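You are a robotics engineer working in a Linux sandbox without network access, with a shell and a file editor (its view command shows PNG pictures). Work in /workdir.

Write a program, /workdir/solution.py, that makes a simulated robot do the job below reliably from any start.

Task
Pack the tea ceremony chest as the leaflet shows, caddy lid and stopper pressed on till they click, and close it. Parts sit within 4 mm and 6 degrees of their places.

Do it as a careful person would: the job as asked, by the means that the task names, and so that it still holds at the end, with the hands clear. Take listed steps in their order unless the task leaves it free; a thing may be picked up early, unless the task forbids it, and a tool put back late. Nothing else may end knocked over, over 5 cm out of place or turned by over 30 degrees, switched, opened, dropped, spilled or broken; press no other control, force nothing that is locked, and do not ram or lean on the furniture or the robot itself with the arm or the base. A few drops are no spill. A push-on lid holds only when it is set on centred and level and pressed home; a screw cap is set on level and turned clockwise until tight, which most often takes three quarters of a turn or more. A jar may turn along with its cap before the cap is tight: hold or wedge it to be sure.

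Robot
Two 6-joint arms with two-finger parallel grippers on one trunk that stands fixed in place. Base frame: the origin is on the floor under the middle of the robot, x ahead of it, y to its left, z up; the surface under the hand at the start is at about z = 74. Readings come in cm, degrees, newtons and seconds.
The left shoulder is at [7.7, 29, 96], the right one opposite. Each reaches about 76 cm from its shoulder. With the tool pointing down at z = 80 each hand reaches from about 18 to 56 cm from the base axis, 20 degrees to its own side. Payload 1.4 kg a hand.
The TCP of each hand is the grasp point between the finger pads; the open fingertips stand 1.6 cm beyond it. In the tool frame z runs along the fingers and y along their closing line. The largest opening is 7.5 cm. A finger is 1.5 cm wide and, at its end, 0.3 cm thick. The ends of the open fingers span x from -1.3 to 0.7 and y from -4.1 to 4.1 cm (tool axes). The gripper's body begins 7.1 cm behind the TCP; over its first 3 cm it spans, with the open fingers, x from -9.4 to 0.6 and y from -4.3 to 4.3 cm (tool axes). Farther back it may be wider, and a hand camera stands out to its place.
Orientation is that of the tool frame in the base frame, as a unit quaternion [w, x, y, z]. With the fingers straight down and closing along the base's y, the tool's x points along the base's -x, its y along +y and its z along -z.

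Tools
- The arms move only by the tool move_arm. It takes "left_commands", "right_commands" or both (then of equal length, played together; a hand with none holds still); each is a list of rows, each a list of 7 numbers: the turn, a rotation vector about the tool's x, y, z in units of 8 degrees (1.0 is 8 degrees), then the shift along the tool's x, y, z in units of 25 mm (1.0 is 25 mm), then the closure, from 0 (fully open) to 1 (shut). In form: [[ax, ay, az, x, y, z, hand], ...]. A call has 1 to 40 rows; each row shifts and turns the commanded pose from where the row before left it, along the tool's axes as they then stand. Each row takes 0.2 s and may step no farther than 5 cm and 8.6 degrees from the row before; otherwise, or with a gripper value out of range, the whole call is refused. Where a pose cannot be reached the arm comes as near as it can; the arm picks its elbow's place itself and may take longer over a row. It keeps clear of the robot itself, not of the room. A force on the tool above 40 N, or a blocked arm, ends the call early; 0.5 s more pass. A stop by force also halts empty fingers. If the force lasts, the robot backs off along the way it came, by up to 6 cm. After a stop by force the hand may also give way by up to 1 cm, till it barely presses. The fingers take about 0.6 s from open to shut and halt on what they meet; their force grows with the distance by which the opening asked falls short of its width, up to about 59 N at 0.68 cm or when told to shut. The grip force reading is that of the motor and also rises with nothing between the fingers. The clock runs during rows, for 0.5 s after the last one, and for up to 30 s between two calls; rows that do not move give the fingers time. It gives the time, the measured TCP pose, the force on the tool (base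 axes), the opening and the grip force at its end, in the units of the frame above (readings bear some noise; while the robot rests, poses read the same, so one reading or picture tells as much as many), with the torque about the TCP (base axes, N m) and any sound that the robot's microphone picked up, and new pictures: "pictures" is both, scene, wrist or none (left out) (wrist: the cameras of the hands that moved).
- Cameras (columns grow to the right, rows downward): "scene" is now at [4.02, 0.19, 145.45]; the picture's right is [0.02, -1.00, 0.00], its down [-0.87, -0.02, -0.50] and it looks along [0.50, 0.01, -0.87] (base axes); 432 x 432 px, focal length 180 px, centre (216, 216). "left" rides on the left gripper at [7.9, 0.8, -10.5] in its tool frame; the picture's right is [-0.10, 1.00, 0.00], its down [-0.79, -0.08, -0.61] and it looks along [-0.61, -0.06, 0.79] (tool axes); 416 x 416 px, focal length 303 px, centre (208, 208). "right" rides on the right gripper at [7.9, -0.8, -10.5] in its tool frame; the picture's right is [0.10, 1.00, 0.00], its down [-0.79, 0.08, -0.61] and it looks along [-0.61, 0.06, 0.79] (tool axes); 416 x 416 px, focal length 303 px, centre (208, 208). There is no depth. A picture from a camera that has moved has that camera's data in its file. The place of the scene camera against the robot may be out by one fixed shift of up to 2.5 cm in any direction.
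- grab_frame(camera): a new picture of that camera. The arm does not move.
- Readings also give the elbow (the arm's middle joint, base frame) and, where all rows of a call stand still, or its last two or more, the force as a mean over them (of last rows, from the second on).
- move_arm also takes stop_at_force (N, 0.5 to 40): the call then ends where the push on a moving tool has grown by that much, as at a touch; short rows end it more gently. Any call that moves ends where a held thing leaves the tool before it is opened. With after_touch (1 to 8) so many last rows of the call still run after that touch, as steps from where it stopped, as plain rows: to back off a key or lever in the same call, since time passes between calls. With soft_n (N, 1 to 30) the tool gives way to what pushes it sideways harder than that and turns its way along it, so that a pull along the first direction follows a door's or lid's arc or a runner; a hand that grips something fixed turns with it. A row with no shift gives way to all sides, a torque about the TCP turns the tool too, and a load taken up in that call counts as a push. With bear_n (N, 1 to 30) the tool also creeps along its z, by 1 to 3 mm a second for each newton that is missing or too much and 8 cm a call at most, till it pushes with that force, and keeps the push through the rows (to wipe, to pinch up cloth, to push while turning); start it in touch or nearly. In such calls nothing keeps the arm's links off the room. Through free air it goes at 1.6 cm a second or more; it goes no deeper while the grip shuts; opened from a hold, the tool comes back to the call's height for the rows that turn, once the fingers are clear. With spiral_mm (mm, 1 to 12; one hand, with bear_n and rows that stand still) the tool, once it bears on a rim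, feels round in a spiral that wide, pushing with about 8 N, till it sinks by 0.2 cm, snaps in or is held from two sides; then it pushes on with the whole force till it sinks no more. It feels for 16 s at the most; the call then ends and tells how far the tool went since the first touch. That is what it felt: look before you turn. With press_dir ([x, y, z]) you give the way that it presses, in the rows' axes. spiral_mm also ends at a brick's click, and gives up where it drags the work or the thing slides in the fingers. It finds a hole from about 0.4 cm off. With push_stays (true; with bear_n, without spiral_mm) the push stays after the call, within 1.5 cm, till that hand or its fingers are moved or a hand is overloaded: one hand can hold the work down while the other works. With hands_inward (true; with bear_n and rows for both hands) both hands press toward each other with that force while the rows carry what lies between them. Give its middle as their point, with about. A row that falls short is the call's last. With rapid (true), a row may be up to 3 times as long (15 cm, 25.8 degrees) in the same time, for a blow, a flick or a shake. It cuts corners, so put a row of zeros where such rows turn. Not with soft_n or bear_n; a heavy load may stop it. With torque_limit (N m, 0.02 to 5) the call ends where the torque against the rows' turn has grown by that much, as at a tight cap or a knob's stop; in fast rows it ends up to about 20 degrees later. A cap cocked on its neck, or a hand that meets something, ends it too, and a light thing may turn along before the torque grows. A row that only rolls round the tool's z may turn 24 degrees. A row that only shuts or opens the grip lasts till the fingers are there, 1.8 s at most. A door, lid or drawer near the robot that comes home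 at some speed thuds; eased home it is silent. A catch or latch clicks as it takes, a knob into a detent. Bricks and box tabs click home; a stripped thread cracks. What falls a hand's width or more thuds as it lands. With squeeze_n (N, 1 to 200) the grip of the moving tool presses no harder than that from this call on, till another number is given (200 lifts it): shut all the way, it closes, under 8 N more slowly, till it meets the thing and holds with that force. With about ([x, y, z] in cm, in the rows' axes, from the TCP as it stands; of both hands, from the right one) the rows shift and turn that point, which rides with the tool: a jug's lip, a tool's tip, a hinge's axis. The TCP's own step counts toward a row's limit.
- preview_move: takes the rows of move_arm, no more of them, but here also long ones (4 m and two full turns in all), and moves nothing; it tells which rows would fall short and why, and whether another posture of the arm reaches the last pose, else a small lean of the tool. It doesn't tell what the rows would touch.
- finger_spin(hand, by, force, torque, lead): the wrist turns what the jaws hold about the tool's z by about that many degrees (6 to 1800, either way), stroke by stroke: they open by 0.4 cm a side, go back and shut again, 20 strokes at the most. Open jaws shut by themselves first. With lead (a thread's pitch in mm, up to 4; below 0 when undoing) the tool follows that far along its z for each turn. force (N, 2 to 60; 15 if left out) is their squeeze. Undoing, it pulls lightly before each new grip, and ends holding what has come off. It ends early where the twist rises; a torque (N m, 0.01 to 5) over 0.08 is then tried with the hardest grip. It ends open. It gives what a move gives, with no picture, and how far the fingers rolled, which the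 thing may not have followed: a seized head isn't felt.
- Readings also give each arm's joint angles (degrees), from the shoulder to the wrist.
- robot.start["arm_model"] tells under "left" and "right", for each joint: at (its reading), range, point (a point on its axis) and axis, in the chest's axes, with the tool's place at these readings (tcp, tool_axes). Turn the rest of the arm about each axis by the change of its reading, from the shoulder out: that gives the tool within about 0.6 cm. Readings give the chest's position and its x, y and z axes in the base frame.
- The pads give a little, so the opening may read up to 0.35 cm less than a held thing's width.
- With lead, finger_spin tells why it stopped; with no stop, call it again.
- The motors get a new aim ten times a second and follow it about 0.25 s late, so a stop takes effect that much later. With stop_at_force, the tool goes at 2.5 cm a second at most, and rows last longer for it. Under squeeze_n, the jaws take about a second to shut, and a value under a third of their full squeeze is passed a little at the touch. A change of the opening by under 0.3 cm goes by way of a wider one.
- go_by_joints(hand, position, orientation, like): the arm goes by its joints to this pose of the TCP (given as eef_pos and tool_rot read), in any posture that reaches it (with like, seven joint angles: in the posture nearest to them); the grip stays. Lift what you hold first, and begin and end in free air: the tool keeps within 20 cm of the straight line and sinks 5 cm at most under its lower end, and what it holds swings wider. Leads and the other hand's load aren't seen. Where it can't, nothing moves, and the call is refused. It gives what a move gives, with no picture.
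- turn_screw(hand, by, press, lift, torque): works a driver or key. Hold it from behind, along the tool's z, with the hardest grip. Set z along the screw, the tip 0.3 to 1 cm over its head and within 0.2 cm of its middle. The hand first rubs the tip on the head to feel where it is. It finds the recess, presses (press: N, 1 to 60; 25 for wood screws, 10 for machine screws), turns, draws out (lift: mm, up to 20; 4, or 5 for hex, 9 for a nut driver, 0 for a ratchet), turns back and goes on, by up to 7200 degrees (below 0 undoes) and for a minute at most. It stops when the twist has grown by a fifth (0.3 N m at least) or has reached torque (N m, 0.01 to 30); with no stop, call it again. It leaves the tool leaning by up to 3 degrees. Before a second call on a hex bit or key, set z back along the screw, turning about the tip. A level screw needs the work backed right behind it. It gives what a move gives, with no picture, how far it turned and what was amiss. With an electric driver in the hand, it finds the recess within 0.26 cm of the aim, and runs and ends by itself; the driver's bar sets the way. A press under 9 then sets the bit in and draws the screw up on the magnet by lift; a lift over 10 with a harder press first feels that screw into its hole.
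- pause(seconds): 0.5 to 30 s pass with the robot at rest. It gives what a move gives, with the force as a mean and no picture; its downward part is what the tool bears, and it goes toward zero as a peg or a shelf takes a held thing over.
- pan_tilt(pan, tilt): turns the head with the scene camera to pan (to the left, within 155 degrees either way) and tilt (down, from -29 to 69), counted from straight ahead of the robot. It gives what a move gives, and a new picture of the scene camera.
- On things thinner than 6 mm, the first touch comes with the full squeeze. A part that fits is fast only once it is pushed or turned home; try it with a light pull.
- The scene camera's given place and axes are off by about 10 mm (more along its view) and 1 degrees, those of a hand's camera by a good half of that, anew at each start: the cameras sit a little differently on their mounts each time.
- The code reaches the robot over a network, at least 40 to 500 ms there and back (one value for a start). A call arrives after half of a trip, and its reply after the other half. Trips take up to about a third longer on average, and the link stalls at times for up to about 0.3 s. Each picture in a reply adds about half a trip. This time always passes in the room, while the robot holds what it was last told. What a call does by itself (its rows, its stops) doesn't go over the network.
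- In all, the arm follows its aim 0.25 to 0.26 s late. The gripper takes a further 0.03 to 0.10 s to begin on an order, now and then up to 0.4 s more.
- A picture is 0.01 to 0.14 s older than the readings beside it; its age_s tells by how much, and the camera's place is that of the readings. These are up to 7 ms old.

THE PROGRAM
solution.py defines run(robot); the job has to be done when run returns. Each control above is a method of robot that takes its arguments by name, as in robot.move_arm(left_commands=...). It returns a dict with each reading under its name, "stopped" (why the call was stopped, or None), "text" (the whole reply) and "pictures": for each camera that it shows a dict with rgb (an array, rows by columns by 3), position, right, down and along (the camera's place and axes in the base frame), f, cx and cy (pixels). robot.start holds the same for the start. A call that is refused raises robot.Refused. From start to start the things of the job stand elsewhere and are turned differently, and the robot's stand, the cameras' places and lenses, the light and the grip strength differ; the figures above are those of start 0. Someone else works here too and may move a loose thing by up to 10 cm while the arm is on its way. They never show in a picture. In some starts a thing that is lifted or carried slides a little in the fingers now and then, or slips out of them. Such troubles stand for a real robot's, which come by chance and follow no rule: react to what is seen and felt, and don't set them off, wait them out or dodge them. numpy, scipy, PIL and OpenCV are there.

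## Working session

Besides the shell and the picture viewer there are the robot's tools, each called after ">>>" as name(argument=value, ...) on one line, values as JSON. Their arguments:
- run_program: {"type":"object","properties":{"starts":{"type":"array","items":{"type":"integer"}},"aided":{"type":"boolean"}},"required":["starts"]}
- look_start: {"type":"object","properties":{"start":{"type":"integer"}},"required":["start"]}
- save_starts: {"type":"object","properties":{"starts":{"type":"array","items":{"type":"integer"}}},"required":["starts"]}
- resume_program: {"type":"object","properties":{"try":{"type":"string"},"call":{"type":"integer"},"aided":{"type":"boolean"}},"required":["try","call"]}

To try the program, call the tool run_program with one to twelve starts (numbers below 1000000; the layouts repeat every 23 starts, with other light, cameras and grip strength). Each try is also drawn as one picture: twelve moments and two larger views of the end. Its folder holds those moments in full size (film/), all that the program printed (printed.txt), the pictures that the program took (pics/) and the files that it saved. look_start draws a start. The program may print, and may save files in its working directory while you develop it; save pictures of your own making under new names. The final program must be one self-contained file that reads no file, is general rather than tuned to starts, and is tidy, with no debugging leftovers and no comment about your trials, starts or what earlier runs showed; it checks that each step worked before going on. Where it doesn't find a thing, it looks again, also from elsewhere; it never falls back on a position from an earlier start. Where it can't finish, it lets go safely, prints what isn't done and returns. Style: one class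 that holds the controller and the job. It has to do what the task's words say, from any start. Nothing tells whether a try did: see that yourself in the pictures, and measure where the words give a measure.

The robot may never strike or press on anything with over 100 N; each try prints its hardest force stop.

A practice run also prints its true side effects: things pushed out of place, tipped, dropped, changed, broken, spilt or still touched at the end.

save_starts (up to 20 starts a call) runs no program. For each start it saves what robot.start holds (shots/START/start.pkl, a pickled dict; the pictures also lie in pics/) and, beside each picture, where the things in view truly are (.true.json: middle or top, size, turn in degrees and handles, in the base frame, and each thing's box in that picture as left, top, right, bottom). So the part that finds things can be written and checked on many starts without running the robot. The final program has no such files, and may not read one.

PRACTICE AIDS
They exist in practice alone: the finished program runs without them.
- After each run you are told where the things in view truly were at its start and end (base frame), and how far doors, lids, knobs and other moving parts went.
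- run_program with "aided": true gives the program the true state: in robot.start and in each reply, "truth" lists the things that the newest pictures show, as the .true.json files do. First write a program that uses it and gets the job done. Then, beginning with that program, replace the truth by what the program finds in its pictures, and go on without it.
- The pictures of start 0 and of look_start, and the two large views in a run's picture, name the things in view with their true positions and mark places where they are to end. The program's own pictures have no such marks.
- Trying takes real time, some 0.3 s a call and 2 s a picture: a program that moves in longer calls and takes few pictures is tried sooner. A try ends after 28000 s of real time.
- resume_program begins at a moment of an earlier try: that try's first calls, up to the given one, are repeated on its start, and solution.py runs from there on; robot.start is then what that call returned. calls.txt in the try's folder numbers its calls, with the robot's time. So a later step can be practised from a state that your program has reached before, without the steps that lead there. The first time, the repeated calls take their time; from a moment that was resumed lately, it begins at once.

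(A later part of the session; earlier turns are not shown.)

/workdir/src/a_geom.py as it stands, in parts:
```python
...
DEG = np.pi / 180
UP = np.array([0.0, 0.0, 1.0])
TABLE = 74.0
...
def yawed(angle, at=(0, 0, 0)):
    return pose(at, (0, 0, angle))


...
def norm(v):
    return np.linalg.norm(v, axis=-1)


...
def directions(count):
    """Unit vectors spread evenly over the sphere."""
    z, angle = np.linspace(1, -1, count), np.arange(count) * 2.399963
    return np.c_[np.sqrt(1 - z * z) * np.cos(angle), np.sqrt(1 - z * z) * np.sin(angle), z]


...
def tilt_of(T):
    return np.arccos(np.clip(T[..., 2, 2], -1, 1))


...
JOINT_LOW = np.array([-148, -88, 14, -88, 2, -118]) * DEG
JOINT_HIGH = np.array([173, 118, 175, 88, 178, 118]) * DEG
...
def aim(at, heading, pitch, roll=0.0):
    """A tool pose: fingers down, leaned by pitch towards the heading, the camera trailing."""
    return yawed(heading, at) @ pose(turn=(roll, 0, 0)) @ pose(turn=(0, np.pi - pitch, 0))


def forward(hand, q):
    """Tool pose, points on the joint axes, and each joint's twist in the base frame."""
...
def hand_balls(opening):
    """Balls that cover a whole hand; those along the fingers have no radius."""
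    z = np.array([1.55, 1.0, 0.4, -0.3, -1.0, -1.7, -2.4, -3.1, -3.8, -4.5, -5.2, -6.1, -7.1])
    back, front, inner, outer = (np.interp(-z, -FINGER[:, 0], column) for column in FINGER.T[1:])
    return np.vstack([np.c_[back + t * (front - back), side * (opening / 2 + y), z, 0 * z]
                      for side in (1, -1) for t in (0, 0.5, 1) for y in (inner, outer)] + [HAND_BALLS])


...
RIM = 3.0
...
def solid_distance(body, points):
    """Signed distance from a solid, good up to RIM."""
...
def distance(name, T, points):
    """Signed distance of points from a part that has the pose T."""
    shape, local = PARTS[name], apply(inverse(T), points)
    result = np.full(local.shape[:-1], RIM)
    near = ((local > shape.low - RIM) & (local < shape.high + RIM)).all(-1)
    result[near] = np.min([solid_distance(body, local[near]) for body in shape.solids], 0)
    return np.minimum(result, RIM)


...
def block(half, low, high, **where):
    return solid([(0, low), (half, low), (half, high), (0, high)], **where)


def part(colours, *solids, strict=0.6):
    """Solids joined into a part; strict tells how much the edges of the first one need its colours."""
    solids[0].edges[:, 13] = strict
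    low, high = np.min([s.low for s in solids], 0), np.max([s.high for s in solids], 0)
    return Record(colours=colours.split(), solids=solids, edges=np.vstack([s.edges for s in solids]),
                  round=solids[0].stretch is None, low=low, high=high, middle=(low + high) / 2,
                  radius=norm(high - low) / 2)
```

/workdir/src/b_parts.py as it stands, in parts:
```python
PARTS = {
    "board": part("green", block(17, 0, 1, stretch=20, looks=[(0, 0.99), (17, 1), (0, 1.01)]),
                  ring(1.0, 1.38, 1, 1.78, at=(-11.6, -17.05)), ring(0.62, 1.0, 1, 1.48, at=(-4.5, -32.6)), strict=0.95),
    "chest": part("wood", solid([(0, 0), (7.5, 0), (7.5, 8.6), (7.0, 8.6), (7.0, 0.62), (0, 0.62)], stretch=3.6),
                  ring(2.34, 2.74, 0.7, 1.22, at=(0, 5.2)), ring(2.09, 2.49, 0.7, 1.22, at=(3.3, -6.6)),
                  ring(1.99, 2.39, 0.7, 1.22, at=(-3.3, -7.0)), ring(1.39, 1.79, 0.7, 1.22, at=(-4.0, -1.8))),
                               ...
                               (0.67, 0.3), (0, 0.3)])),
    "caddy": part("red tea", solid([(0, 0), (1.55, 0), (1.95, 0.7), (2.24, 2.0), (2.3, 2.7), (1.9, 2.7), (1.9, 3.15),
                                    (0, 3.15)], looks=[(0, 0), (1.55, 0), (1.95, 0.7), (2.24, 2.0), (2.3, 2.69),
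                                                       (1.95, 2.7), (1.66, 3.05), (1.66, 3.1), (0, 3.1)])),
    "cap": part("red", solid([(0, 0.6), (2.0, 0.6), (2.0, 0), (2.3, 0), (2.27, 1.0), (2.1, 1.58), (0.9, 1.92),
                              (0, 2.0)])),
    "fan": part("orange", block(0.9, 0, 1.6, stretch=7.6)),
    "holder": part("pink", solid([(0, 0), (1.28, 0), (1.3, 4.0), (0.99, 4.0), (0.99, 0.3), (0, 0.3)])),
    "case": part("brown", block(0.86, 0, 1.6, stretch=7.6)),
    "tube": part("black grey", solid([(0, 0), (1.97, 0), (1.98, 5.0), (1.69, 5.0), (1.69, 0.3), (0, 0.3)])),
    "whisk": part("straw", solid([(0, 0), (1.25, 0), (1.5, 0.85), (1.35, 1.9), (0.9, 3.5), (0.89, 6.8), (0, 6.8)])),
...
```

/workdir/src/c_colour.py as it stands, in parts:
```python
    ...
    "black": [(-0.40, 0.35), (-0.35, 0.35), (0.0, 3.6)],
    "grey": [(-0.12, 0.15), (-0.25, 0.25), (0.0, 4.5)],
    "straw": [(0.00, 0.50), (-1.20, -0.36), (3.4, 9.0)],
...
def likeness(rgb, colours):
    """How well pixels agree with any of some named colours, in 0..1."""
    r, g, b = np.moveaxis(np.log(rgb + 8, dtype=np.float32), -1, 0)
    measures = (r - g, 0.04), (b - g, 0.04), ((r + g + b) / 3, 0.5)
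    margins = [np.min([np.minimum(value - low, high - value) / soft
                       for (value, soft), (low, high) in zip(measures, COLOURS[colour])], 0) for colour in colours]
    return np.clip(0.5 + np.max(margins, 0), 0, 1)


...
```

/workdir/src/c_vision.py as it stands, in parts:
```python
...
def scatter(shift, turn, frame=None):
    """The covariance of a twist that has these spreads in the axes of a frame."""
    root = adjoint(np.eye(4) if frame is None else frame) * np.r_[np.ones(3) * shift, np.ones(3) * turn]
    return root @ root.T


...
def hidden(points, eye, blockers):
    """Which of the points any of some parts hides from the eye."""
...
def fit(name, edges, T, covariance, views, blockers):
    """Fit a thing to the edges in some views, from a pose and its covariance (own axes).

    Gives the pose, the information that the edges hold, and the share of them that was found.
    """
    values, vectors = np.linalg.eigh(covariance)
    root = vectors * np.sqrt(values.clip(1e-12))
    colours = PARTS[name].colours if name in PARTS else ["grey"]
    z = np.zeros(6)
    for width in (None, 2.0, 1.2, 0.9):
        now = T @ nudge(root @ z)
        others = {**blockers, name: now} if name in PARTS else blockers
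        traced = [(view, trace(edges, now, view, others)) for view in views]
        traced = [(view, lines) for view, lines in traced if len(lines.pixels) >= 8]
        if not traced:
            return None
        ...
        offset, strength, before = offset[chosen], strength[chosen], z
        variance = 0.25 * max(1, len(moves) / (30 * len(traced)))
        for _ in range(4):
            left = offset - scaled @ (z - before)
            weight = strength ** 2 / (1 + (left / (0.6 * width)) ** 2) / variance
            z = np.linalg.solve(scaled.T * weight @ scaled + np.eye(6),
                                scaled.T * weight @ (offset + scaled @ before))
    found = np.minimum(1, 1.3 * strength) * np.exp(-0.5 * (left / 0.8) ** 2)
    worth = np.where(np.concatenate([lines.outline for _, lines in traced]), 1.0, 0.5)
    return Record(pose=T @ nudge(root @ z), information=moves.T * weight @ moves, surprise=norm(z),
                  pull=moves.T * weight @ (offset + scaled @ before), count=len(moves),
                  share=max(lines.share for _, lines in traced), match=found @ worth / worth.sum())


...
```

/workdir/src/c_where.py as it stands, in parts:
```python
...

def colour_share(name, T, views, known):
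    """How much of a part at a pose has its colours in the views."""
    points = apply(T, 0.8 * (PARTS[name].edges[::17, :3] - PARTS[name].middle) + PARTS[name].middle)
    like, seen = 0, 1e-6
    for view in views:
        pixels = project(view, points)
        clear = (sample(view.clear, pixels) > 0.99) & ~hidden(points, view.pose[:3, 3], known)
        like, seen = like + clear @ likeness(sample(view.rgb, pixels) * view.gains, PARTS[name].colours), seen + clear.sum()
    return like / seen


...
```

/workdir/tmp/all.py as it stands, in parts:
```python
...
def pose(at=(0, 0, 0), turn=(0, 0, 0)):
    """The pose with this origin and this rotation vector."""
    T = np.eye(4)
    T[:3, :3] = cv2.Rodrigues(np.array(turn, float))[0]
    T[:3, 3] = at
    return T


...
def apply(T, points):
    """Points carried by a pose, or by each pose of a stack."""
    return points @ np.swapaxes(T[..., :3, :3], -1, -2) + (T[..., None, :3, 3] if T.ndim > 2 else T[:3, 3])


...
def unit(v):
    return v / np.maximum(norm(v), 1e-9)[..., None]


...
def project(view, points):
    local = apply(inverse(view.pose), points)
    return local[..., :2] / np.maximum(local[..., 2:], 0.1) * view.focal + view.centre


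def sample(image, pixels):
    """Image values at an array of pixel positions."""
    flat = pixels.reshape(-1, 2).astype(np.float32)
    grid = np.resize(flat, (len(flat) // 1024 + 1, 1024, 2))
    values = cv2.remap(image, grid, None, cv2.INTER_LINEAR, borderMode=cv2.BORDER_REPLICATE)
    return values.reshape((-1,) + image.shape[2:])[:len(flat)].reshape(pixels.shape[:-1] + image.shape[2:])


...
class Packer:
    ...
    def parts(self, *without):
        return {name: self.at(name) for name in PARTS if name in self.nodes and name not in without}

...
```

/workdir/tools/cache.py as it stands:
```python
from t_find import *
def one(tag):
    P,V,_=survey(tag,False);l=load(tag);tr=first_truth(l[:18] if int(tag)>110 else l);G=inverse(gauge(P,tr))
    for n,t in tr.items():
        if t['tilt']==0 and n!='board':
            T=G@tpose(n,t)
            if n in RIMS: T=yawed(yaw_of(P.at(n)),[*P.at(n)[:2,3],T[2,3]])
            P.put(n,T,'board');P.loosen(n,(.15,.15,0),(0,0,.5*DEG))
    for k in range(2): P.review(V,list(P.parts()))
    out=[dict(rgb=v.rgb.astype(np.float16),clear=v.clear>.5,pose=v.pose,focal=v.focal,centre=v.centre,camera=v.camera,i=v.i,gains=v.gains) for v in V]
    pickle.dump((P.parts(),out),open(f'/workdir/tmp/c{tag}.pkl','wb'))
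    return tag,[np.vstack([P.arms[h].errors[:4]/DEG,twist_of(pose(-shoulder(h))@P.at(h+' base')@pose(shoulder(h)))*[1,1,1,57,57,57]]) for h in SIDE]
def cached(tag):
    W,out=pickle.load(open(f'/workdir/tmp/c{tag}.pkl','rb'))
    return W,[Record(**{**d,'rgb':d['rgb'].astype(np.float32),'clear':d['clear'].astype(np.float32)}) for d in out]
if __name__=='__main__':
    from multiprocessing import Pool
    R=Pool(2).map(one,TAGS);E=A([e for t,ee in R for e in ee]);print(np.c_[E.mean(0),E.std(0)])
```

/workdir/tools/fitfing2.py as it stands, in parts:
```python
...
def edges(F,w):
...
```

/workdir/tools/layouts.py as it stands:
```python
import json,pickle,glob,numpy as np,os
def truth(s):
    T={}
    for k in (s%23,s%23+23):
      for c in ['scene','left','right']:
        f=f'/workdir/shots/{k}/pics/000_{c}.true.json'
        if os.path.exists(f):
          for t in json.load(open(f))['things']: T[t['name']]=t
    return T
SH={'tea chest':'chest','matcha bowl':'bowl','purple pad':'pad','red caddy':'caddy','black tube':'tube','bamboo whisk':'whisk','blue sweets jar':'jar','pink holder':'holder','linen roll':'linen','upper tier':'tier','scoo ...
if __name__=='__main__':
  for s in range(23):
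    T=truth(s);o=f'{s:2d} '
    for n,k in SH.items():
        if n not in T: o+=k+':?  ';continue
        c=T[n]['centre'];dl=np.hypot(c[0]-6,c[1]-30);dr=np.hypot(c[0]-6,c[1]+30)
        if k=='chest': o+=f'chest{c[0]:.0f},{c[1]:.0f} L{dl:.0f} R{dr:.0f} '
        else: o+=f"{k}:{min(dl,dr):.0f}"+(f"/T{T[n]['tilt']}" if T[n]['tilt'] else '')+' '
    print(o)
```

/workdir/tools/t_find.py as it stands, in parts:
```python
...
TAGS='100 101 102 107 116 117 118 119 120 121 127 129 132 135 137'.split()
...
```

View /workdir/tmp/m.png

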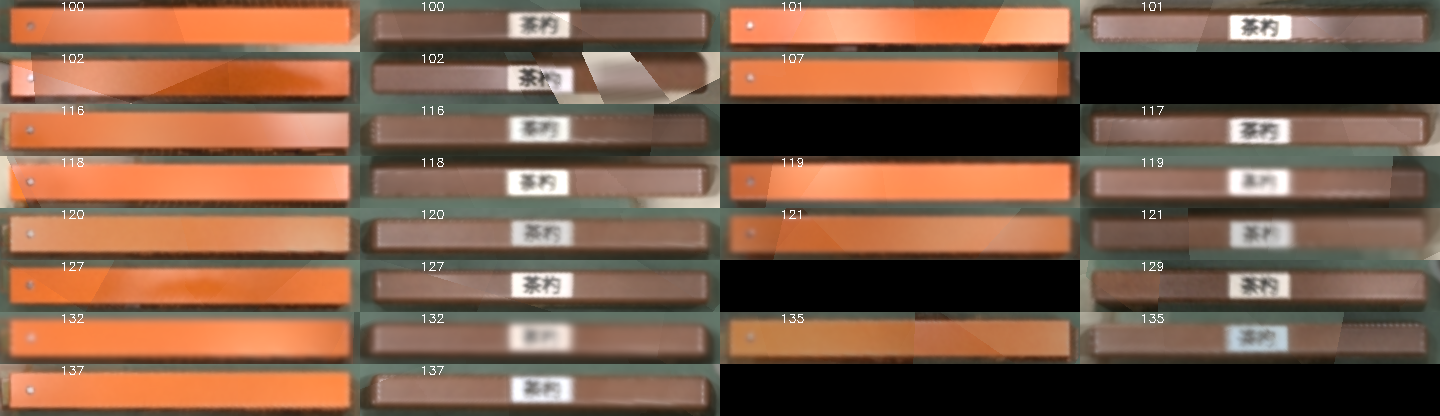

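View /workdir/tmp/m2.png

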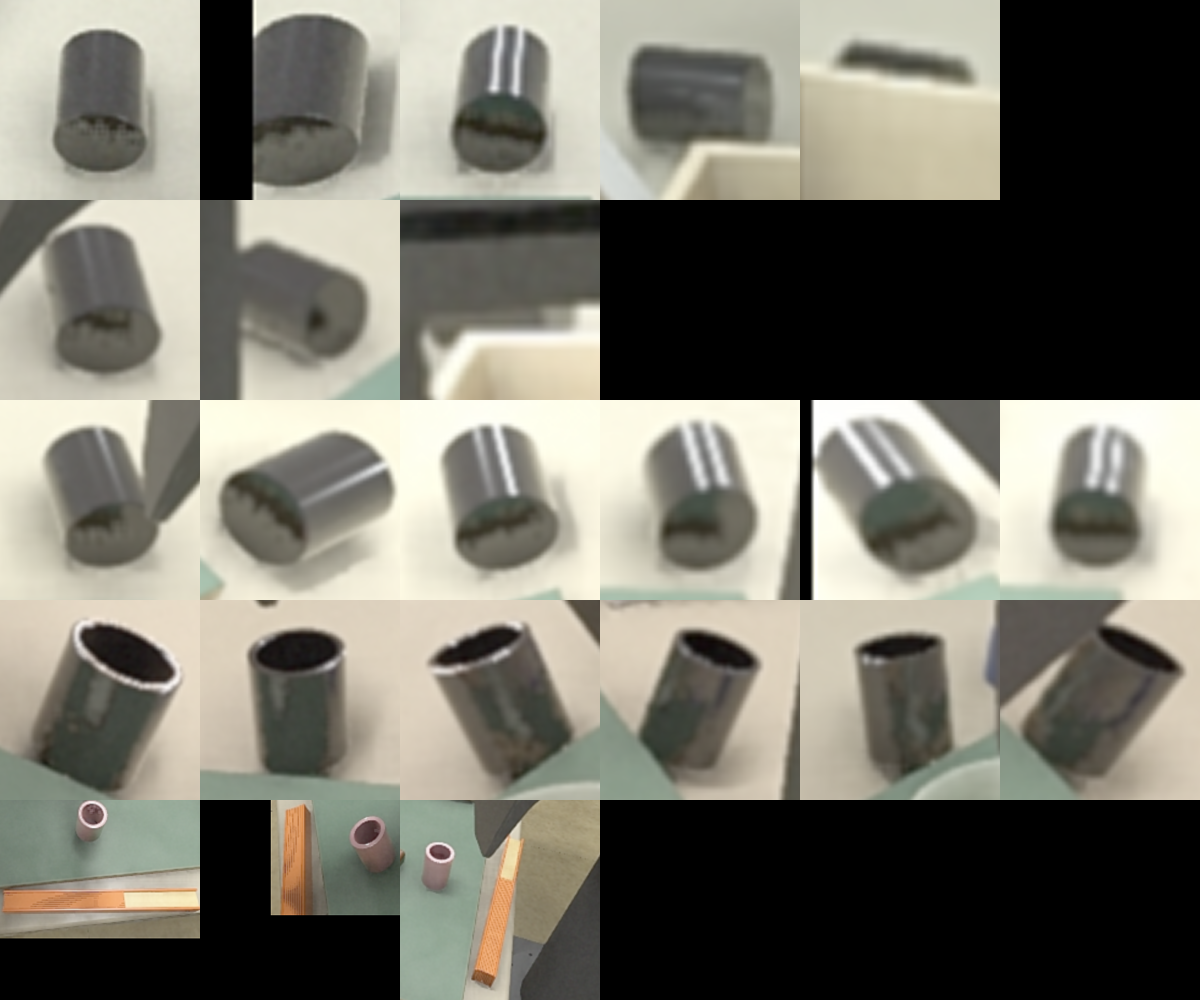

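```bash
cd /workdir && cat > tools/label.py <<'E'
from cache import *
ps=[]
for tag in TAGS:
    W,V=cached(tag);n='case'
    if n not in W: continue
    x,y=np.meshgrid(np.linspace(.8,-.8,65),np.linspace(1.8,-1.8,145),indexing='ij');P=apply(W[n],np.stack([x,y,0*x+1.58],-1))
    for v in V:
        u=project(v,P);ray=v.pose[:3,3]-P[32,72]
        if sample(v.clear,u).min()>.99 and -ray@v.pose[:3,2]>3 and unit(ray)[2]>.6:
            p=sample(v.rgb,u)[...,2];p=(p-p.mean())/p.std();ps.append((abs(cv2.Laplacian(cv2.GaussianBlur(p,(0,0),1.5),-1))[16:48,36:108].mean(),p))
ps=[p for s,p in sorted(ps,key=lambda a:-a[0])[:10]];ref=ps[0][6:-6,8:-8];acc=0
for p in ps:
    r=cv2.matchTemplate(p,ref,cv2.TM_CCOEFF_NORMED);i,j=np.unravel_index(r.argmax(),r.shape);print(i-6,j-8,'%.2f'%r.max(),end='; ');acc=acc+np.roll(p,(6-i,8-j),(0,1))
t=cv2.resize(acc[12:52,32:112],(20,10),interpolation=cv2.INTER_AREA);t=(t.max()-t)/np.ptp(t);print()
for r in t: print('"'+''.join(' .+#'[min(3,int(a*4))] for a in r)+'",')
E
python tools/label.py
```

```text
0 0 1.00; 5 -2 0.97; 5 -6 0.96; 3 -2 0.96; 5 -1 0.95; 4 -3 0.94; -1 -6 0.96; 1 -6 0.95; -2 -8 0.95; 4 -7 0.93; 
"  .++..++.  .+ .+   ",
" .+######+..+#++#++.",
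"   +####.  +####++++",
"   .####+   +###. .+",
" .+######+..###++.++",
" .+######+.+##+..+++",
"  .++###+. +#+   .++",
"  .++++++. .++   .++",
"  ..++. ..  .+  .++.",
"     .           .. ",
```

```bash
cd /workdir && cat > tools/far.py <<'E'
from layouts import *
for s in range(23):
    T=truth(s);b=T['green work board']['centre'];o=[]
    for n,k in SH.items():
        if n not in T: o.append(k+'?');continue
        t=T[n];c=t['centre'];r=min(np.hypot(c[0]-6,c[1]-30),np.hypot(c[0]-6,c[1]+30))
        if (r>61 and k!='chest') or t['tilt']>40 or (k=='lid' and (abs(c[0]-b[0]+9.5)+abs(c[1]-b[1])>1)) or (k=='tier' and (t['tilt'] or abs((t['yaw']+180)%180-90)>20)): o.append('%s r%.0f (%.1f,%.1f,%.1f) T%d y%d'%(k,r,c[0]-b[0],c[1]-b[1],c[2],t['tilt'],t['yaw']))
    print(s,b[:2],T['green work board']['yaw'],T['tea chest']['yaw'],'; '.join(o))
print(sorted(set(n for s in range(23) for n in truth(s) if abs(truth(s)[n]['centre'][2]-80)<15 and truth(s)[n]['centre'][0]<90 and abs(truth(s)[n]['centre'][1])<80)))
print([ (n,t['centre'],t['size']) for n,t in truth(1).items() if 'leaf' in n or 'sheet' in n])
E
python tools/far.py
```

```text
0 [44.5, 2.0] -90.0 -90.0 
1 [44.5, 2.0] -90.0 -90.0 pad r68 (28.8,-26.2,74.4) T0 y-113
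2 [44.5, 2.0] -90.0 -90.0 fan r20 (-18.9,24.6,74.9) T90 y85
3 [44.5, 2.0] -90.0 -90.0 lid r39 (-10.9,0.8,76.3) T0 y90
4 [44.1, 4.4] -88.0 -88.0 
5 [48.7, 9.3] -89.0 -89.0 
6 [49.5, -3.0] -90.0 -90.0 pad r70 (25.2,-40.2,74.4) T0 y-30
7 [44.5, 2.0] -90.0 -90.0 
8 [44.5, -3.0] -90.0 -90.0 tube r61 (22.1,-33.6,76.0) T90 y83; tier r51 (12.4,33.2,76.6) T0 y9
9 [44.3, -2.1] -91.0 -91.0 holder?; stopper r26 (-15.8,-39.9,74.9) T90 y-3
10 [44.5, 12.3] -90.0 -90.0 pad r68 (27.5,-26.8,74.4) T0 y-63; caddy r23 (-15.7,-40.6,76.2) T80 y-18
11 [44.5, 2.0] -90.0 -90.0 
12 [49.1, -13.6] -91.0 -91.0 tube r68 (21.3,-36.7,76.0) T90 y-99; whisk r43 (-9.2,-43.3,75.2) T95 y164
13 [44.5, 2.0] -90.0 -90.0 
14 [49.5, -8.0] -90.0 -90.0 tube r67 (22.1,-35.6,76.0) T90 y91; cap r62 (14.6,-43.2,75.0) T0 y-121
15 [49.5, 7.0] -90.0 -90.0 whisk r67 (23.2,-33.3,75.2) T95 y98; jar r42 (-2.1,-41.3,75.9) T90 y-180
16 [49.5, -3.0] -90.0 -90.0 cap r63 (18.2,-37.5,75.5) T14 y157
17 [49.5, 7.0] -90.0 -90.0 holder r25 (-19.1,29.5,75.3) T90 y-88; linen r29 (-15.0,-40.7,74.9) T90 y0
18 [44.5, -3.0] -90.0 -90.0 cap r63 (24.9,-25.7,75.0) T0 y15
19 [44.5, 2.0] -90.0 -90.0 
20 [48.9, -2.6] -90.0 -90.0 jar r64 (20.9,-27.8,75.8) T90 y-96; linen r47 (2.4,-40.9,74.9) T90 y-180
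21 [49.5, -3.0] -90.0 -90.0 bowl r63 (19.8,-27.7,76.8) T0 y99
22 [49.5, 7.0] -90.0 -90.0 tube?; linen r63 (16.5,-16.4,78.0) T0 y53; cap r62 (17.5,-28.9,75.9) T24 y169
['bamboo whisk', 'black tube', 'blue sweets jar', 'caddy lid', 'chest lid', 'folded hand fan', 'green work board', 'linen roll', 'matcha bowl', 'pink holder', 'purple pad', 'red caddy', 'scoop case', 'straw stopper', 'tea ceremony chest leaflet', 'tea chest', 'upper tier']
[]
```

```bash
cd /workdir && python - <<'E'
import re
def sub(f,a,b):
    s=open(f).read();assert a in s,(f,a);open(f,'w').write(s.replace(a,b))
f='src/a_geom.py'
sub(f,'''    result = np.full(local.shape[:-1], RIM)
    near = ((local > shape.low - RIM) & (local < shape.high + RIM)).all(-1)
    result[near] = np.min([solid_distance(body, local[near]) for body in shape.solids], 0)
    return np.minimum(result, RIM)
''','''    result = norm((abs(local - shape.middle) - shape.high + shape.middle).clip(0))
    near = result < RIM
    result[near] = np.min([solid_distance(body, local[near]) for body in shape.solids], 0)
    return result


def clearance(points, parts):
    """How far points are from the table and from all of some parts."""
    return np.min([points[..., 2] - TABLE] + [distance(name, T, points) for name, T in parts.items()], 0)
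''')
sub(f,'''def part(colours, *solids, strict=0.6):
    """Solids joined into a part; strict tells how much the edges of the first one need its colours."""''',
'''def part(colours, *solids, strict=0.6, ends=()):
    """Solids joined into a part.

    Strict tells how much the edges of the first solid need the part's colours; ends names the
    colours in the middle of its underside and of its top.
    """''')
sub(f,'''    return Record(colours=colours.split(), solids=solids, edges=np.vstack([s.edges for s in solids]),
                  round=solids[0].stretch is None, low=low, high=high, middle=(low + high) / 2,
                  radius=norm(high - low) / 2)''','''    points = solids[0].edges[:, :3]
    return Record(colours=colours.split(), ends=ends, solids=solids, edges=np.vstack([s.edges for s in solids]),
                  points=points[solids[0].edges[:, 12] < 240 / len(points)], round=solids[0].stretch is None,
                  low=low, high=high, middle=(low + high) / 2, radius=norm(high - low) / 2)''')
f='src/b_parts.py'
sub(f,'''(2.3, 2.7), (1.9, 2.7), (1.9, 3.15),
                                    (0, 3.15)], looks=[(0, 0), (1.55, 0), (1.95, 0.7), (2.24, 2.0), (2.3, 2.69),
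                                                       (1.95, 2.7), (1.66, 3.05), (1.66, 3.1), (0, 3.1)])),''',
'''(2.3, 2.69), (1.95, 2.7),
                                    (1.66, 3.05), (1.66, 3.1), (0, 3.1)]), ends=("red", "tea")),''')
sub(f,'''(2.1, 1.58), (0.9, 1.92),
                              (0, 2.0)])),''','''(2.07, 1.64), (0.9, 1.92),
                              (0, 2.0)]), ends=("red", "red")),''')
sub(f,'''(0.99, 4.0), (0.99, 0.3), (0, 0.3)])),''','''(0.99, 4.0), (0.99, 0.5), (0.8, 0.3), (0, 0.3)])),''')
sub(f,'''(1.69, 5.0), (1.69, 0.3), (0, 0.3)])),''','''(1.69, 5.0), (1.69, 0.5), (1.5, 0.3), (0, 0.3)]),
                 ends=("grey", "black")),''')
sub(f,'''part("brown", block(0.86, 0, 1.6, stretch=7.6)),''','''part("brown white", block(0.84, 0, 1.57, stretch=7.62)),''')
s=open(f).read().rstrip('\n')+'''

# Parts that are the same either way up.
REVERSIBLE = ("pad", "linen")

# Marks on top that tell which way round a part lies: their y, and their shade in millimetre cells
# as seen from the robot.  They are the fan's rivet and the writing on the case.
MARKS = {
    "fan": (7.5, ["########", "###++###", "##.  .##", "#+    +#", "#+    +#", "##.  .##", "###++###", "########"]),
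    "case": (0.0, ["   .++..++.  .+ .+    ", "  .+######+..+#++#++. ", "    +####.  +####++++ ",
                   "    .####+   +###. .+ ", "  .+######+..###++.++ ", "  .+######+.+##+..+++ ",
                   "   .++###+. +#+   .++ ", "   .++++++. .++   .++ ", "   ..++. ..  .+  .++. "]),
}


'''
open(f,'w').write(s)
sub('src/c_colour.py','''"grey": [(-0.12, 0.15), (-0.25, 0.25), (0.0, 4.5)],''','''"grey": [(-0.12, 0.15), (-0.25, 0.25), (3.4, 4.5)],''')
sub('src/c_vision.py','else ["grey"]','else ["black", "grey"]')
sub('src/c_colour.py','''    return np.clip(0.5 + np.max(margins, 0), 0, 1)''','''    return np.minimum(np.clip(np.add(margins, 0.5), 0, 1).sum(0), 1)''')
sub('src/c_vision.py','''    worth = np.where(np.concatenate([lines.outline for _, lines in traced]), 1.0, 0.5)
''','''    outline = np.concatenate([lines.outline for _, lines in traced])
    worth = np.where(outline, 1.0, 0.5)
''')
sub('src/c_vision.py','''match=found @ worth / worth.sum())''','''match=found @ worth / worth.sum(),
                  detail=(found - 0.35) @ ~outline / len(found))''')
f='src/c_where.py'
s=open(f).read();s=s[:s.index('def colour_share')]+'''def turned_over(name, T, turn):
    """A part's pose after a turn about its middle, given in its own axes."""
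    return T @ pose(PARTS[name].middle, turn) @ pose(-PARTS[name].middle)


def in_sight(points, view, known):
    return ((sample(view.clear, project(view, points)) > 0.99) & ~hidden(points, view.pose[:3, 3], known)
            & ((points - view.pose[:3, 3]) @ view.pose[:3, 2] > 2))


def colour_share(name, T, views, known):
    """How much of a part at a pose has its colours in the views, and how much of its ends has theirs."""
    shape, like, seen = PARTS[name], np.array([0.0, 2.0]), np.array([1e-6, 2.0])
    disc = directions(12) * shape.high[0] * (0.45, 0.45, 0)
    patches = [(0, 0.8 * (shape.points - shape.middle) + shape.middle, 0, shape.colours)] + [
        (1, disc + (1 + side) * shape.middle, side, [colour]) for side, colour in zip((-1, 1), shape.ends)]
    for view in views:
        facing = unit(view.pose[:3, 3] - apply(T, shape.middle)) @ T[:3, 2]
        for k, local, side, colours in patches:
            points = apply(T, local)
            clear = in_sight(points, view, known) & (side == 0 or side * facing > 0.4)
            like[k] += clear @ likeness(sample(view.rgb, project(view, points)) * view.gains, colours)
            seen[k] += clear.sum()
    return like / seen


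def best_pose(name, guesses, shift, turn, views, known):
    """Fit a resting part from several guesses, and the best of them again."""
    shape, fits = PARTS[name], []
    for keep, narrow in ((5, 1.0), (3, 0.5), (1, 0.25)):
        spread = scatter(shift, turn, pose(shape.middle)) * narrow ** 2
        fits = [found for found in (fit(name, shape.edges, T, spread, views, known) for T in guesses) if found]
        for found in fits:
            body, ends = colour_share(name, found.pose, views, known)
            gap = abs(clearance(apply(found.pose, shape.points), known).min())
            found.score = ((found.match + 0.4 * found.detail) * found.count / (found.count + 15)
                           * min(1, 0.5 + 1.5 * body) * min(1, 0.55 + 0.7 * ends) * np.clip(1.2 - 0.5 * gap, 0.6, 1)
                           * (0.8 if tilt_of(found.pose) > 140 * DEG and name not in REVERSIBLE else 1))
        fits = sorted(fits, key=lambda found: -found.score)[:keep]
        guesses = [found.pose for found in fits]
        if len(guesses) == 5 and shape.round:
            guesses.append(turned_over(name, guesses[0], (np.pi, 0, 0)))
    return fits


def mark_strength(name, T, views, known):
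    """How clearly some view shows a part's mark, if the part has this pose."""
    along, art = MARKS[name]
    pattern = cv2.resize(np.array([["#+. ".index(cell) for cell in row] for row in art], np.float32), None, fx=2, fy=2)
    pattern = (pattern - pattern.mean()) / pattern.std() / pattern.size
    x, y = (0.05 * (size / 2 - 0.5 - np.arange(size)) for size in np.add(pattern.shape, (8, 14)))
    points = apply(T, np.stack(np.broadcast_arrays(x[:, None], y + along, PARTS[name].high[2]), -1))
    best = 0.0
    for view in views:
        facing = unit(view.pose[:3, 3] - points[0, 0]) @ T[:3, 2]
        if facing > 0.35 and in_sight(points[::5, ::5].reshape(-1, 3), view, known).all():
            blue = sample(view.rgb, project(view, points))[..., 2].copy()
            agreement = cv2.matchTemplate(blue, pattern, cv2.TM_CCOEFF_NORMED)
            contrast = abs(cv2.matchTemplate(blue, pattern, cv2.TM_CCORR))
            best = max(best, (agreement * contrast / (contrast + 1.5)).max())
    return best


def right_way_round(name, T, views, known):
    """The pose with the same outline at which a part's mark shows best, and how clearly it shows."""
    poses = [turned_over(name, T @ yawed(yaw), (0, roll * DEG, 0)) for yaw in (0, np.pi) for roll in (0, 90, 180, 270)]
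    strengths = [mark_strength(name, other, views, known) for other in poses]
    best = np.argmax([max(strength, 0.4) + 0.01 * other[2, 2] for strength, other in zip(strengths, poses)])
    return poses[best], strengths[best]


'''
open(f,'w').write(s)
E
cat > src/d_plans.py <<'E'
# ---------------------------------------------------------------------------------- grips

# The middle of the rounded end of a finger, in tool axes.
PAD = np.array([0.05, 0.0, 0.85])

# Where the pads may take each part: distance from its middle, height, width there, and a price.
SPOTS = {
    "chest": [(7.25, 7.0, 0.5, 0)],
    "tier": [(0, 1.7, 0.6, 0)],
    "lid": [(0, 2.2, 1.5, 0)],
    "fan": [(0, 1.05, 1.8, 0)],
    "case": [(0, 1.05, 1.8, 0)],
    "bowl": [(4.55, 4.7, 0.45, 0)],
    "pad": [(0, 0.97, 4.2, 0)],
    "caddy": [(0, 2.3, 4.6, 0)],
    "cap": [(0, 1.0, 4.6, 0)],
    "stopper": [(0, 1.7, 1.78, 0)],
    "jar": [(0, 4.75, 2.0, 0.2), (0, 2.0, 3.76, 0), (0, 1.1, 3.76, 0.3)],
    "tube": [(0, 4.4, 3.96, 0.4), (0, 3.7, 3.96, 0), (0, 2.5, 3.96, 0), (0, 1.1, 3.96, 0.4)],
    "holder": [(0, 3.3, 2.6, 0.2), (0, 2.4, 2.6, 0), (0, 1.1, 2.6, 0.4)],
    "whisk": [(0, 5.75, 1.8, 0), (0, 4.4, 1.8, 0), (0, 1.1, 3.0, 1.0)],
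    "linen": [(0, 4.8, 1.72, 0), (0, 3.0, 1.72, 0)],
}

# How much wider than a part the fingers must be able to open.
SLACK = 0.7


@lru_cache(None)
def symmetries(name):
    """The turns that leave a part as it was."""
    count = 36 if PARTS[name].round else 2 if name in ("tier", "lid") else 1
    turns = [yawed(2 * np.pi * k / count) for k in range(count)]
    return np.array(turns + [turned_over(name, T, (np.pi, 0, 0)) for T in turns if name in REVERSIBLE])


def hand_room(tools, opening, parts):
    """How far a hand is from the table and some parts, with more to spare away from the fingertips."""
    balls = hand_balls(opening)
    return (clearance(apply(tools, balls[:, :3]), parts) - balls[:, 3] - 0.05 * (-balls[:, 2]).clip(0)).min(-1)


@lru_cache(None)
def grips(name):
    """All ways to hold a part, in groups of one width: tool poses in the part's frame, and prices."""
    shape, groups = PARTS[name], []
    for out, height, width, price in SPOTS[name]:
        headings = (0, 180) if name == "bowl" else (0,) if shape.round else (-90, 90)
        pitches = np.arange(-60, 150 if shape.round else 50, 5)
        for roll in (0, 90, -90) if name in MARKS else (0,):
            tools = np.array([turned_over(name, aim((-out, 0, height), heading * DEG, pitch * DEG) * 0 + np.eye(4), (0, roll * DEG, 0))
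                              @ aim((0, out, height) if shape.round else (-out, 0, height), heading * DEG, pitch * DEG)
                              @ pose(-PAD) for heading in headings for pitch in pitches])
            free = hand_room(pose(200 * UP) @ tools, width + SLACK, {name: pose(200 * UP)}) > 0.03
            prices = price + np.tile(np.minimum(abs(pitches - 12) / 60, 1), len(headings))
            groups.append(Record(tools=tools[free], prices=prices[free], width=width))
    return groups


def raised(hand, q, height):
    """Joint angles like q, but lifted at the shoulder till the tool is about that high."""
    for _ in range(25):
        if forward(hand, q)[0][2, 3] < height:
            q = np.clip(q + np.array([0, -2, 0, 2, 0, 0]) * DEG, JOINT_LOW + 2 * DEG, JOINT_HIGH - 2 * DEG)
    return q


def rounded(corners):
    """A path through some corners, which it cuts a little."""
    path = np.vstack([np.linspace(a, b, 12) for a, b in zip(corners, corners[1:])])
    for _ in range(8):
        path[1:-1] = (path[:-2] + path[1:-1] + path[2:]) / 3
    return path


# The leaflet's steps: what each part goes into, where, and how far it slides in at the end.
PLACES = {
    "tube": ("chest", (3.3, -6.6, 0.62), 0.6),
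    "bowl": ("chest", (0, 5.2, 0.62), 0.6),
    "holder": ("chest", (-4.0, -1.8, 0.62), 0.6),
    "jar": ("chest", (-3.3, -7.0, 0.62), 0.6),
    "stopper": ("jar", (0, 0, 4.32), 0.68),
    "pad": ("bowl", (0, 0, 1.2), 0),
    "whisk": ("tube", (0, 0, 0.3), 4.7),
    "caddy": ("bowl", (0, 0, 2.08), 0),
    "linen": ("holder", (0, 0, 0.3), 3.7),
    "cap": ("caddy", (0, 0, 2.7), 0.5),
    "tier": ("chest", (0, 0, 8.05), 0.55),
    "fan": ("tier", (-3.6, 0, 0.62), 0.5),
    "case": ("tier", (3.6, 0, 0.62), 0.5),
    "lid": ("tier", (0, 0, 2.5), 0.7),
}
CLICKING = ("stopper", "cap")

# The fingers cannot open at the very bottom of the bowl, so they let the pad go a little above it.
LET_GO = {"pad": 0.35}


E
python - <<'E'
f='/workdir/src/d_plans.py';s=open(f).read()
s=s.replace('turned_over(name, aim((-out, 0, height), heading * DEG, pitch * DEG) * 0 + np.eye(4), (0, roll * DEG, 0))','turned_over(name, np.eye(4), (0, roll * DEG, 0))');open(f,'w').write(s)
E
```

```text
(no output)
```

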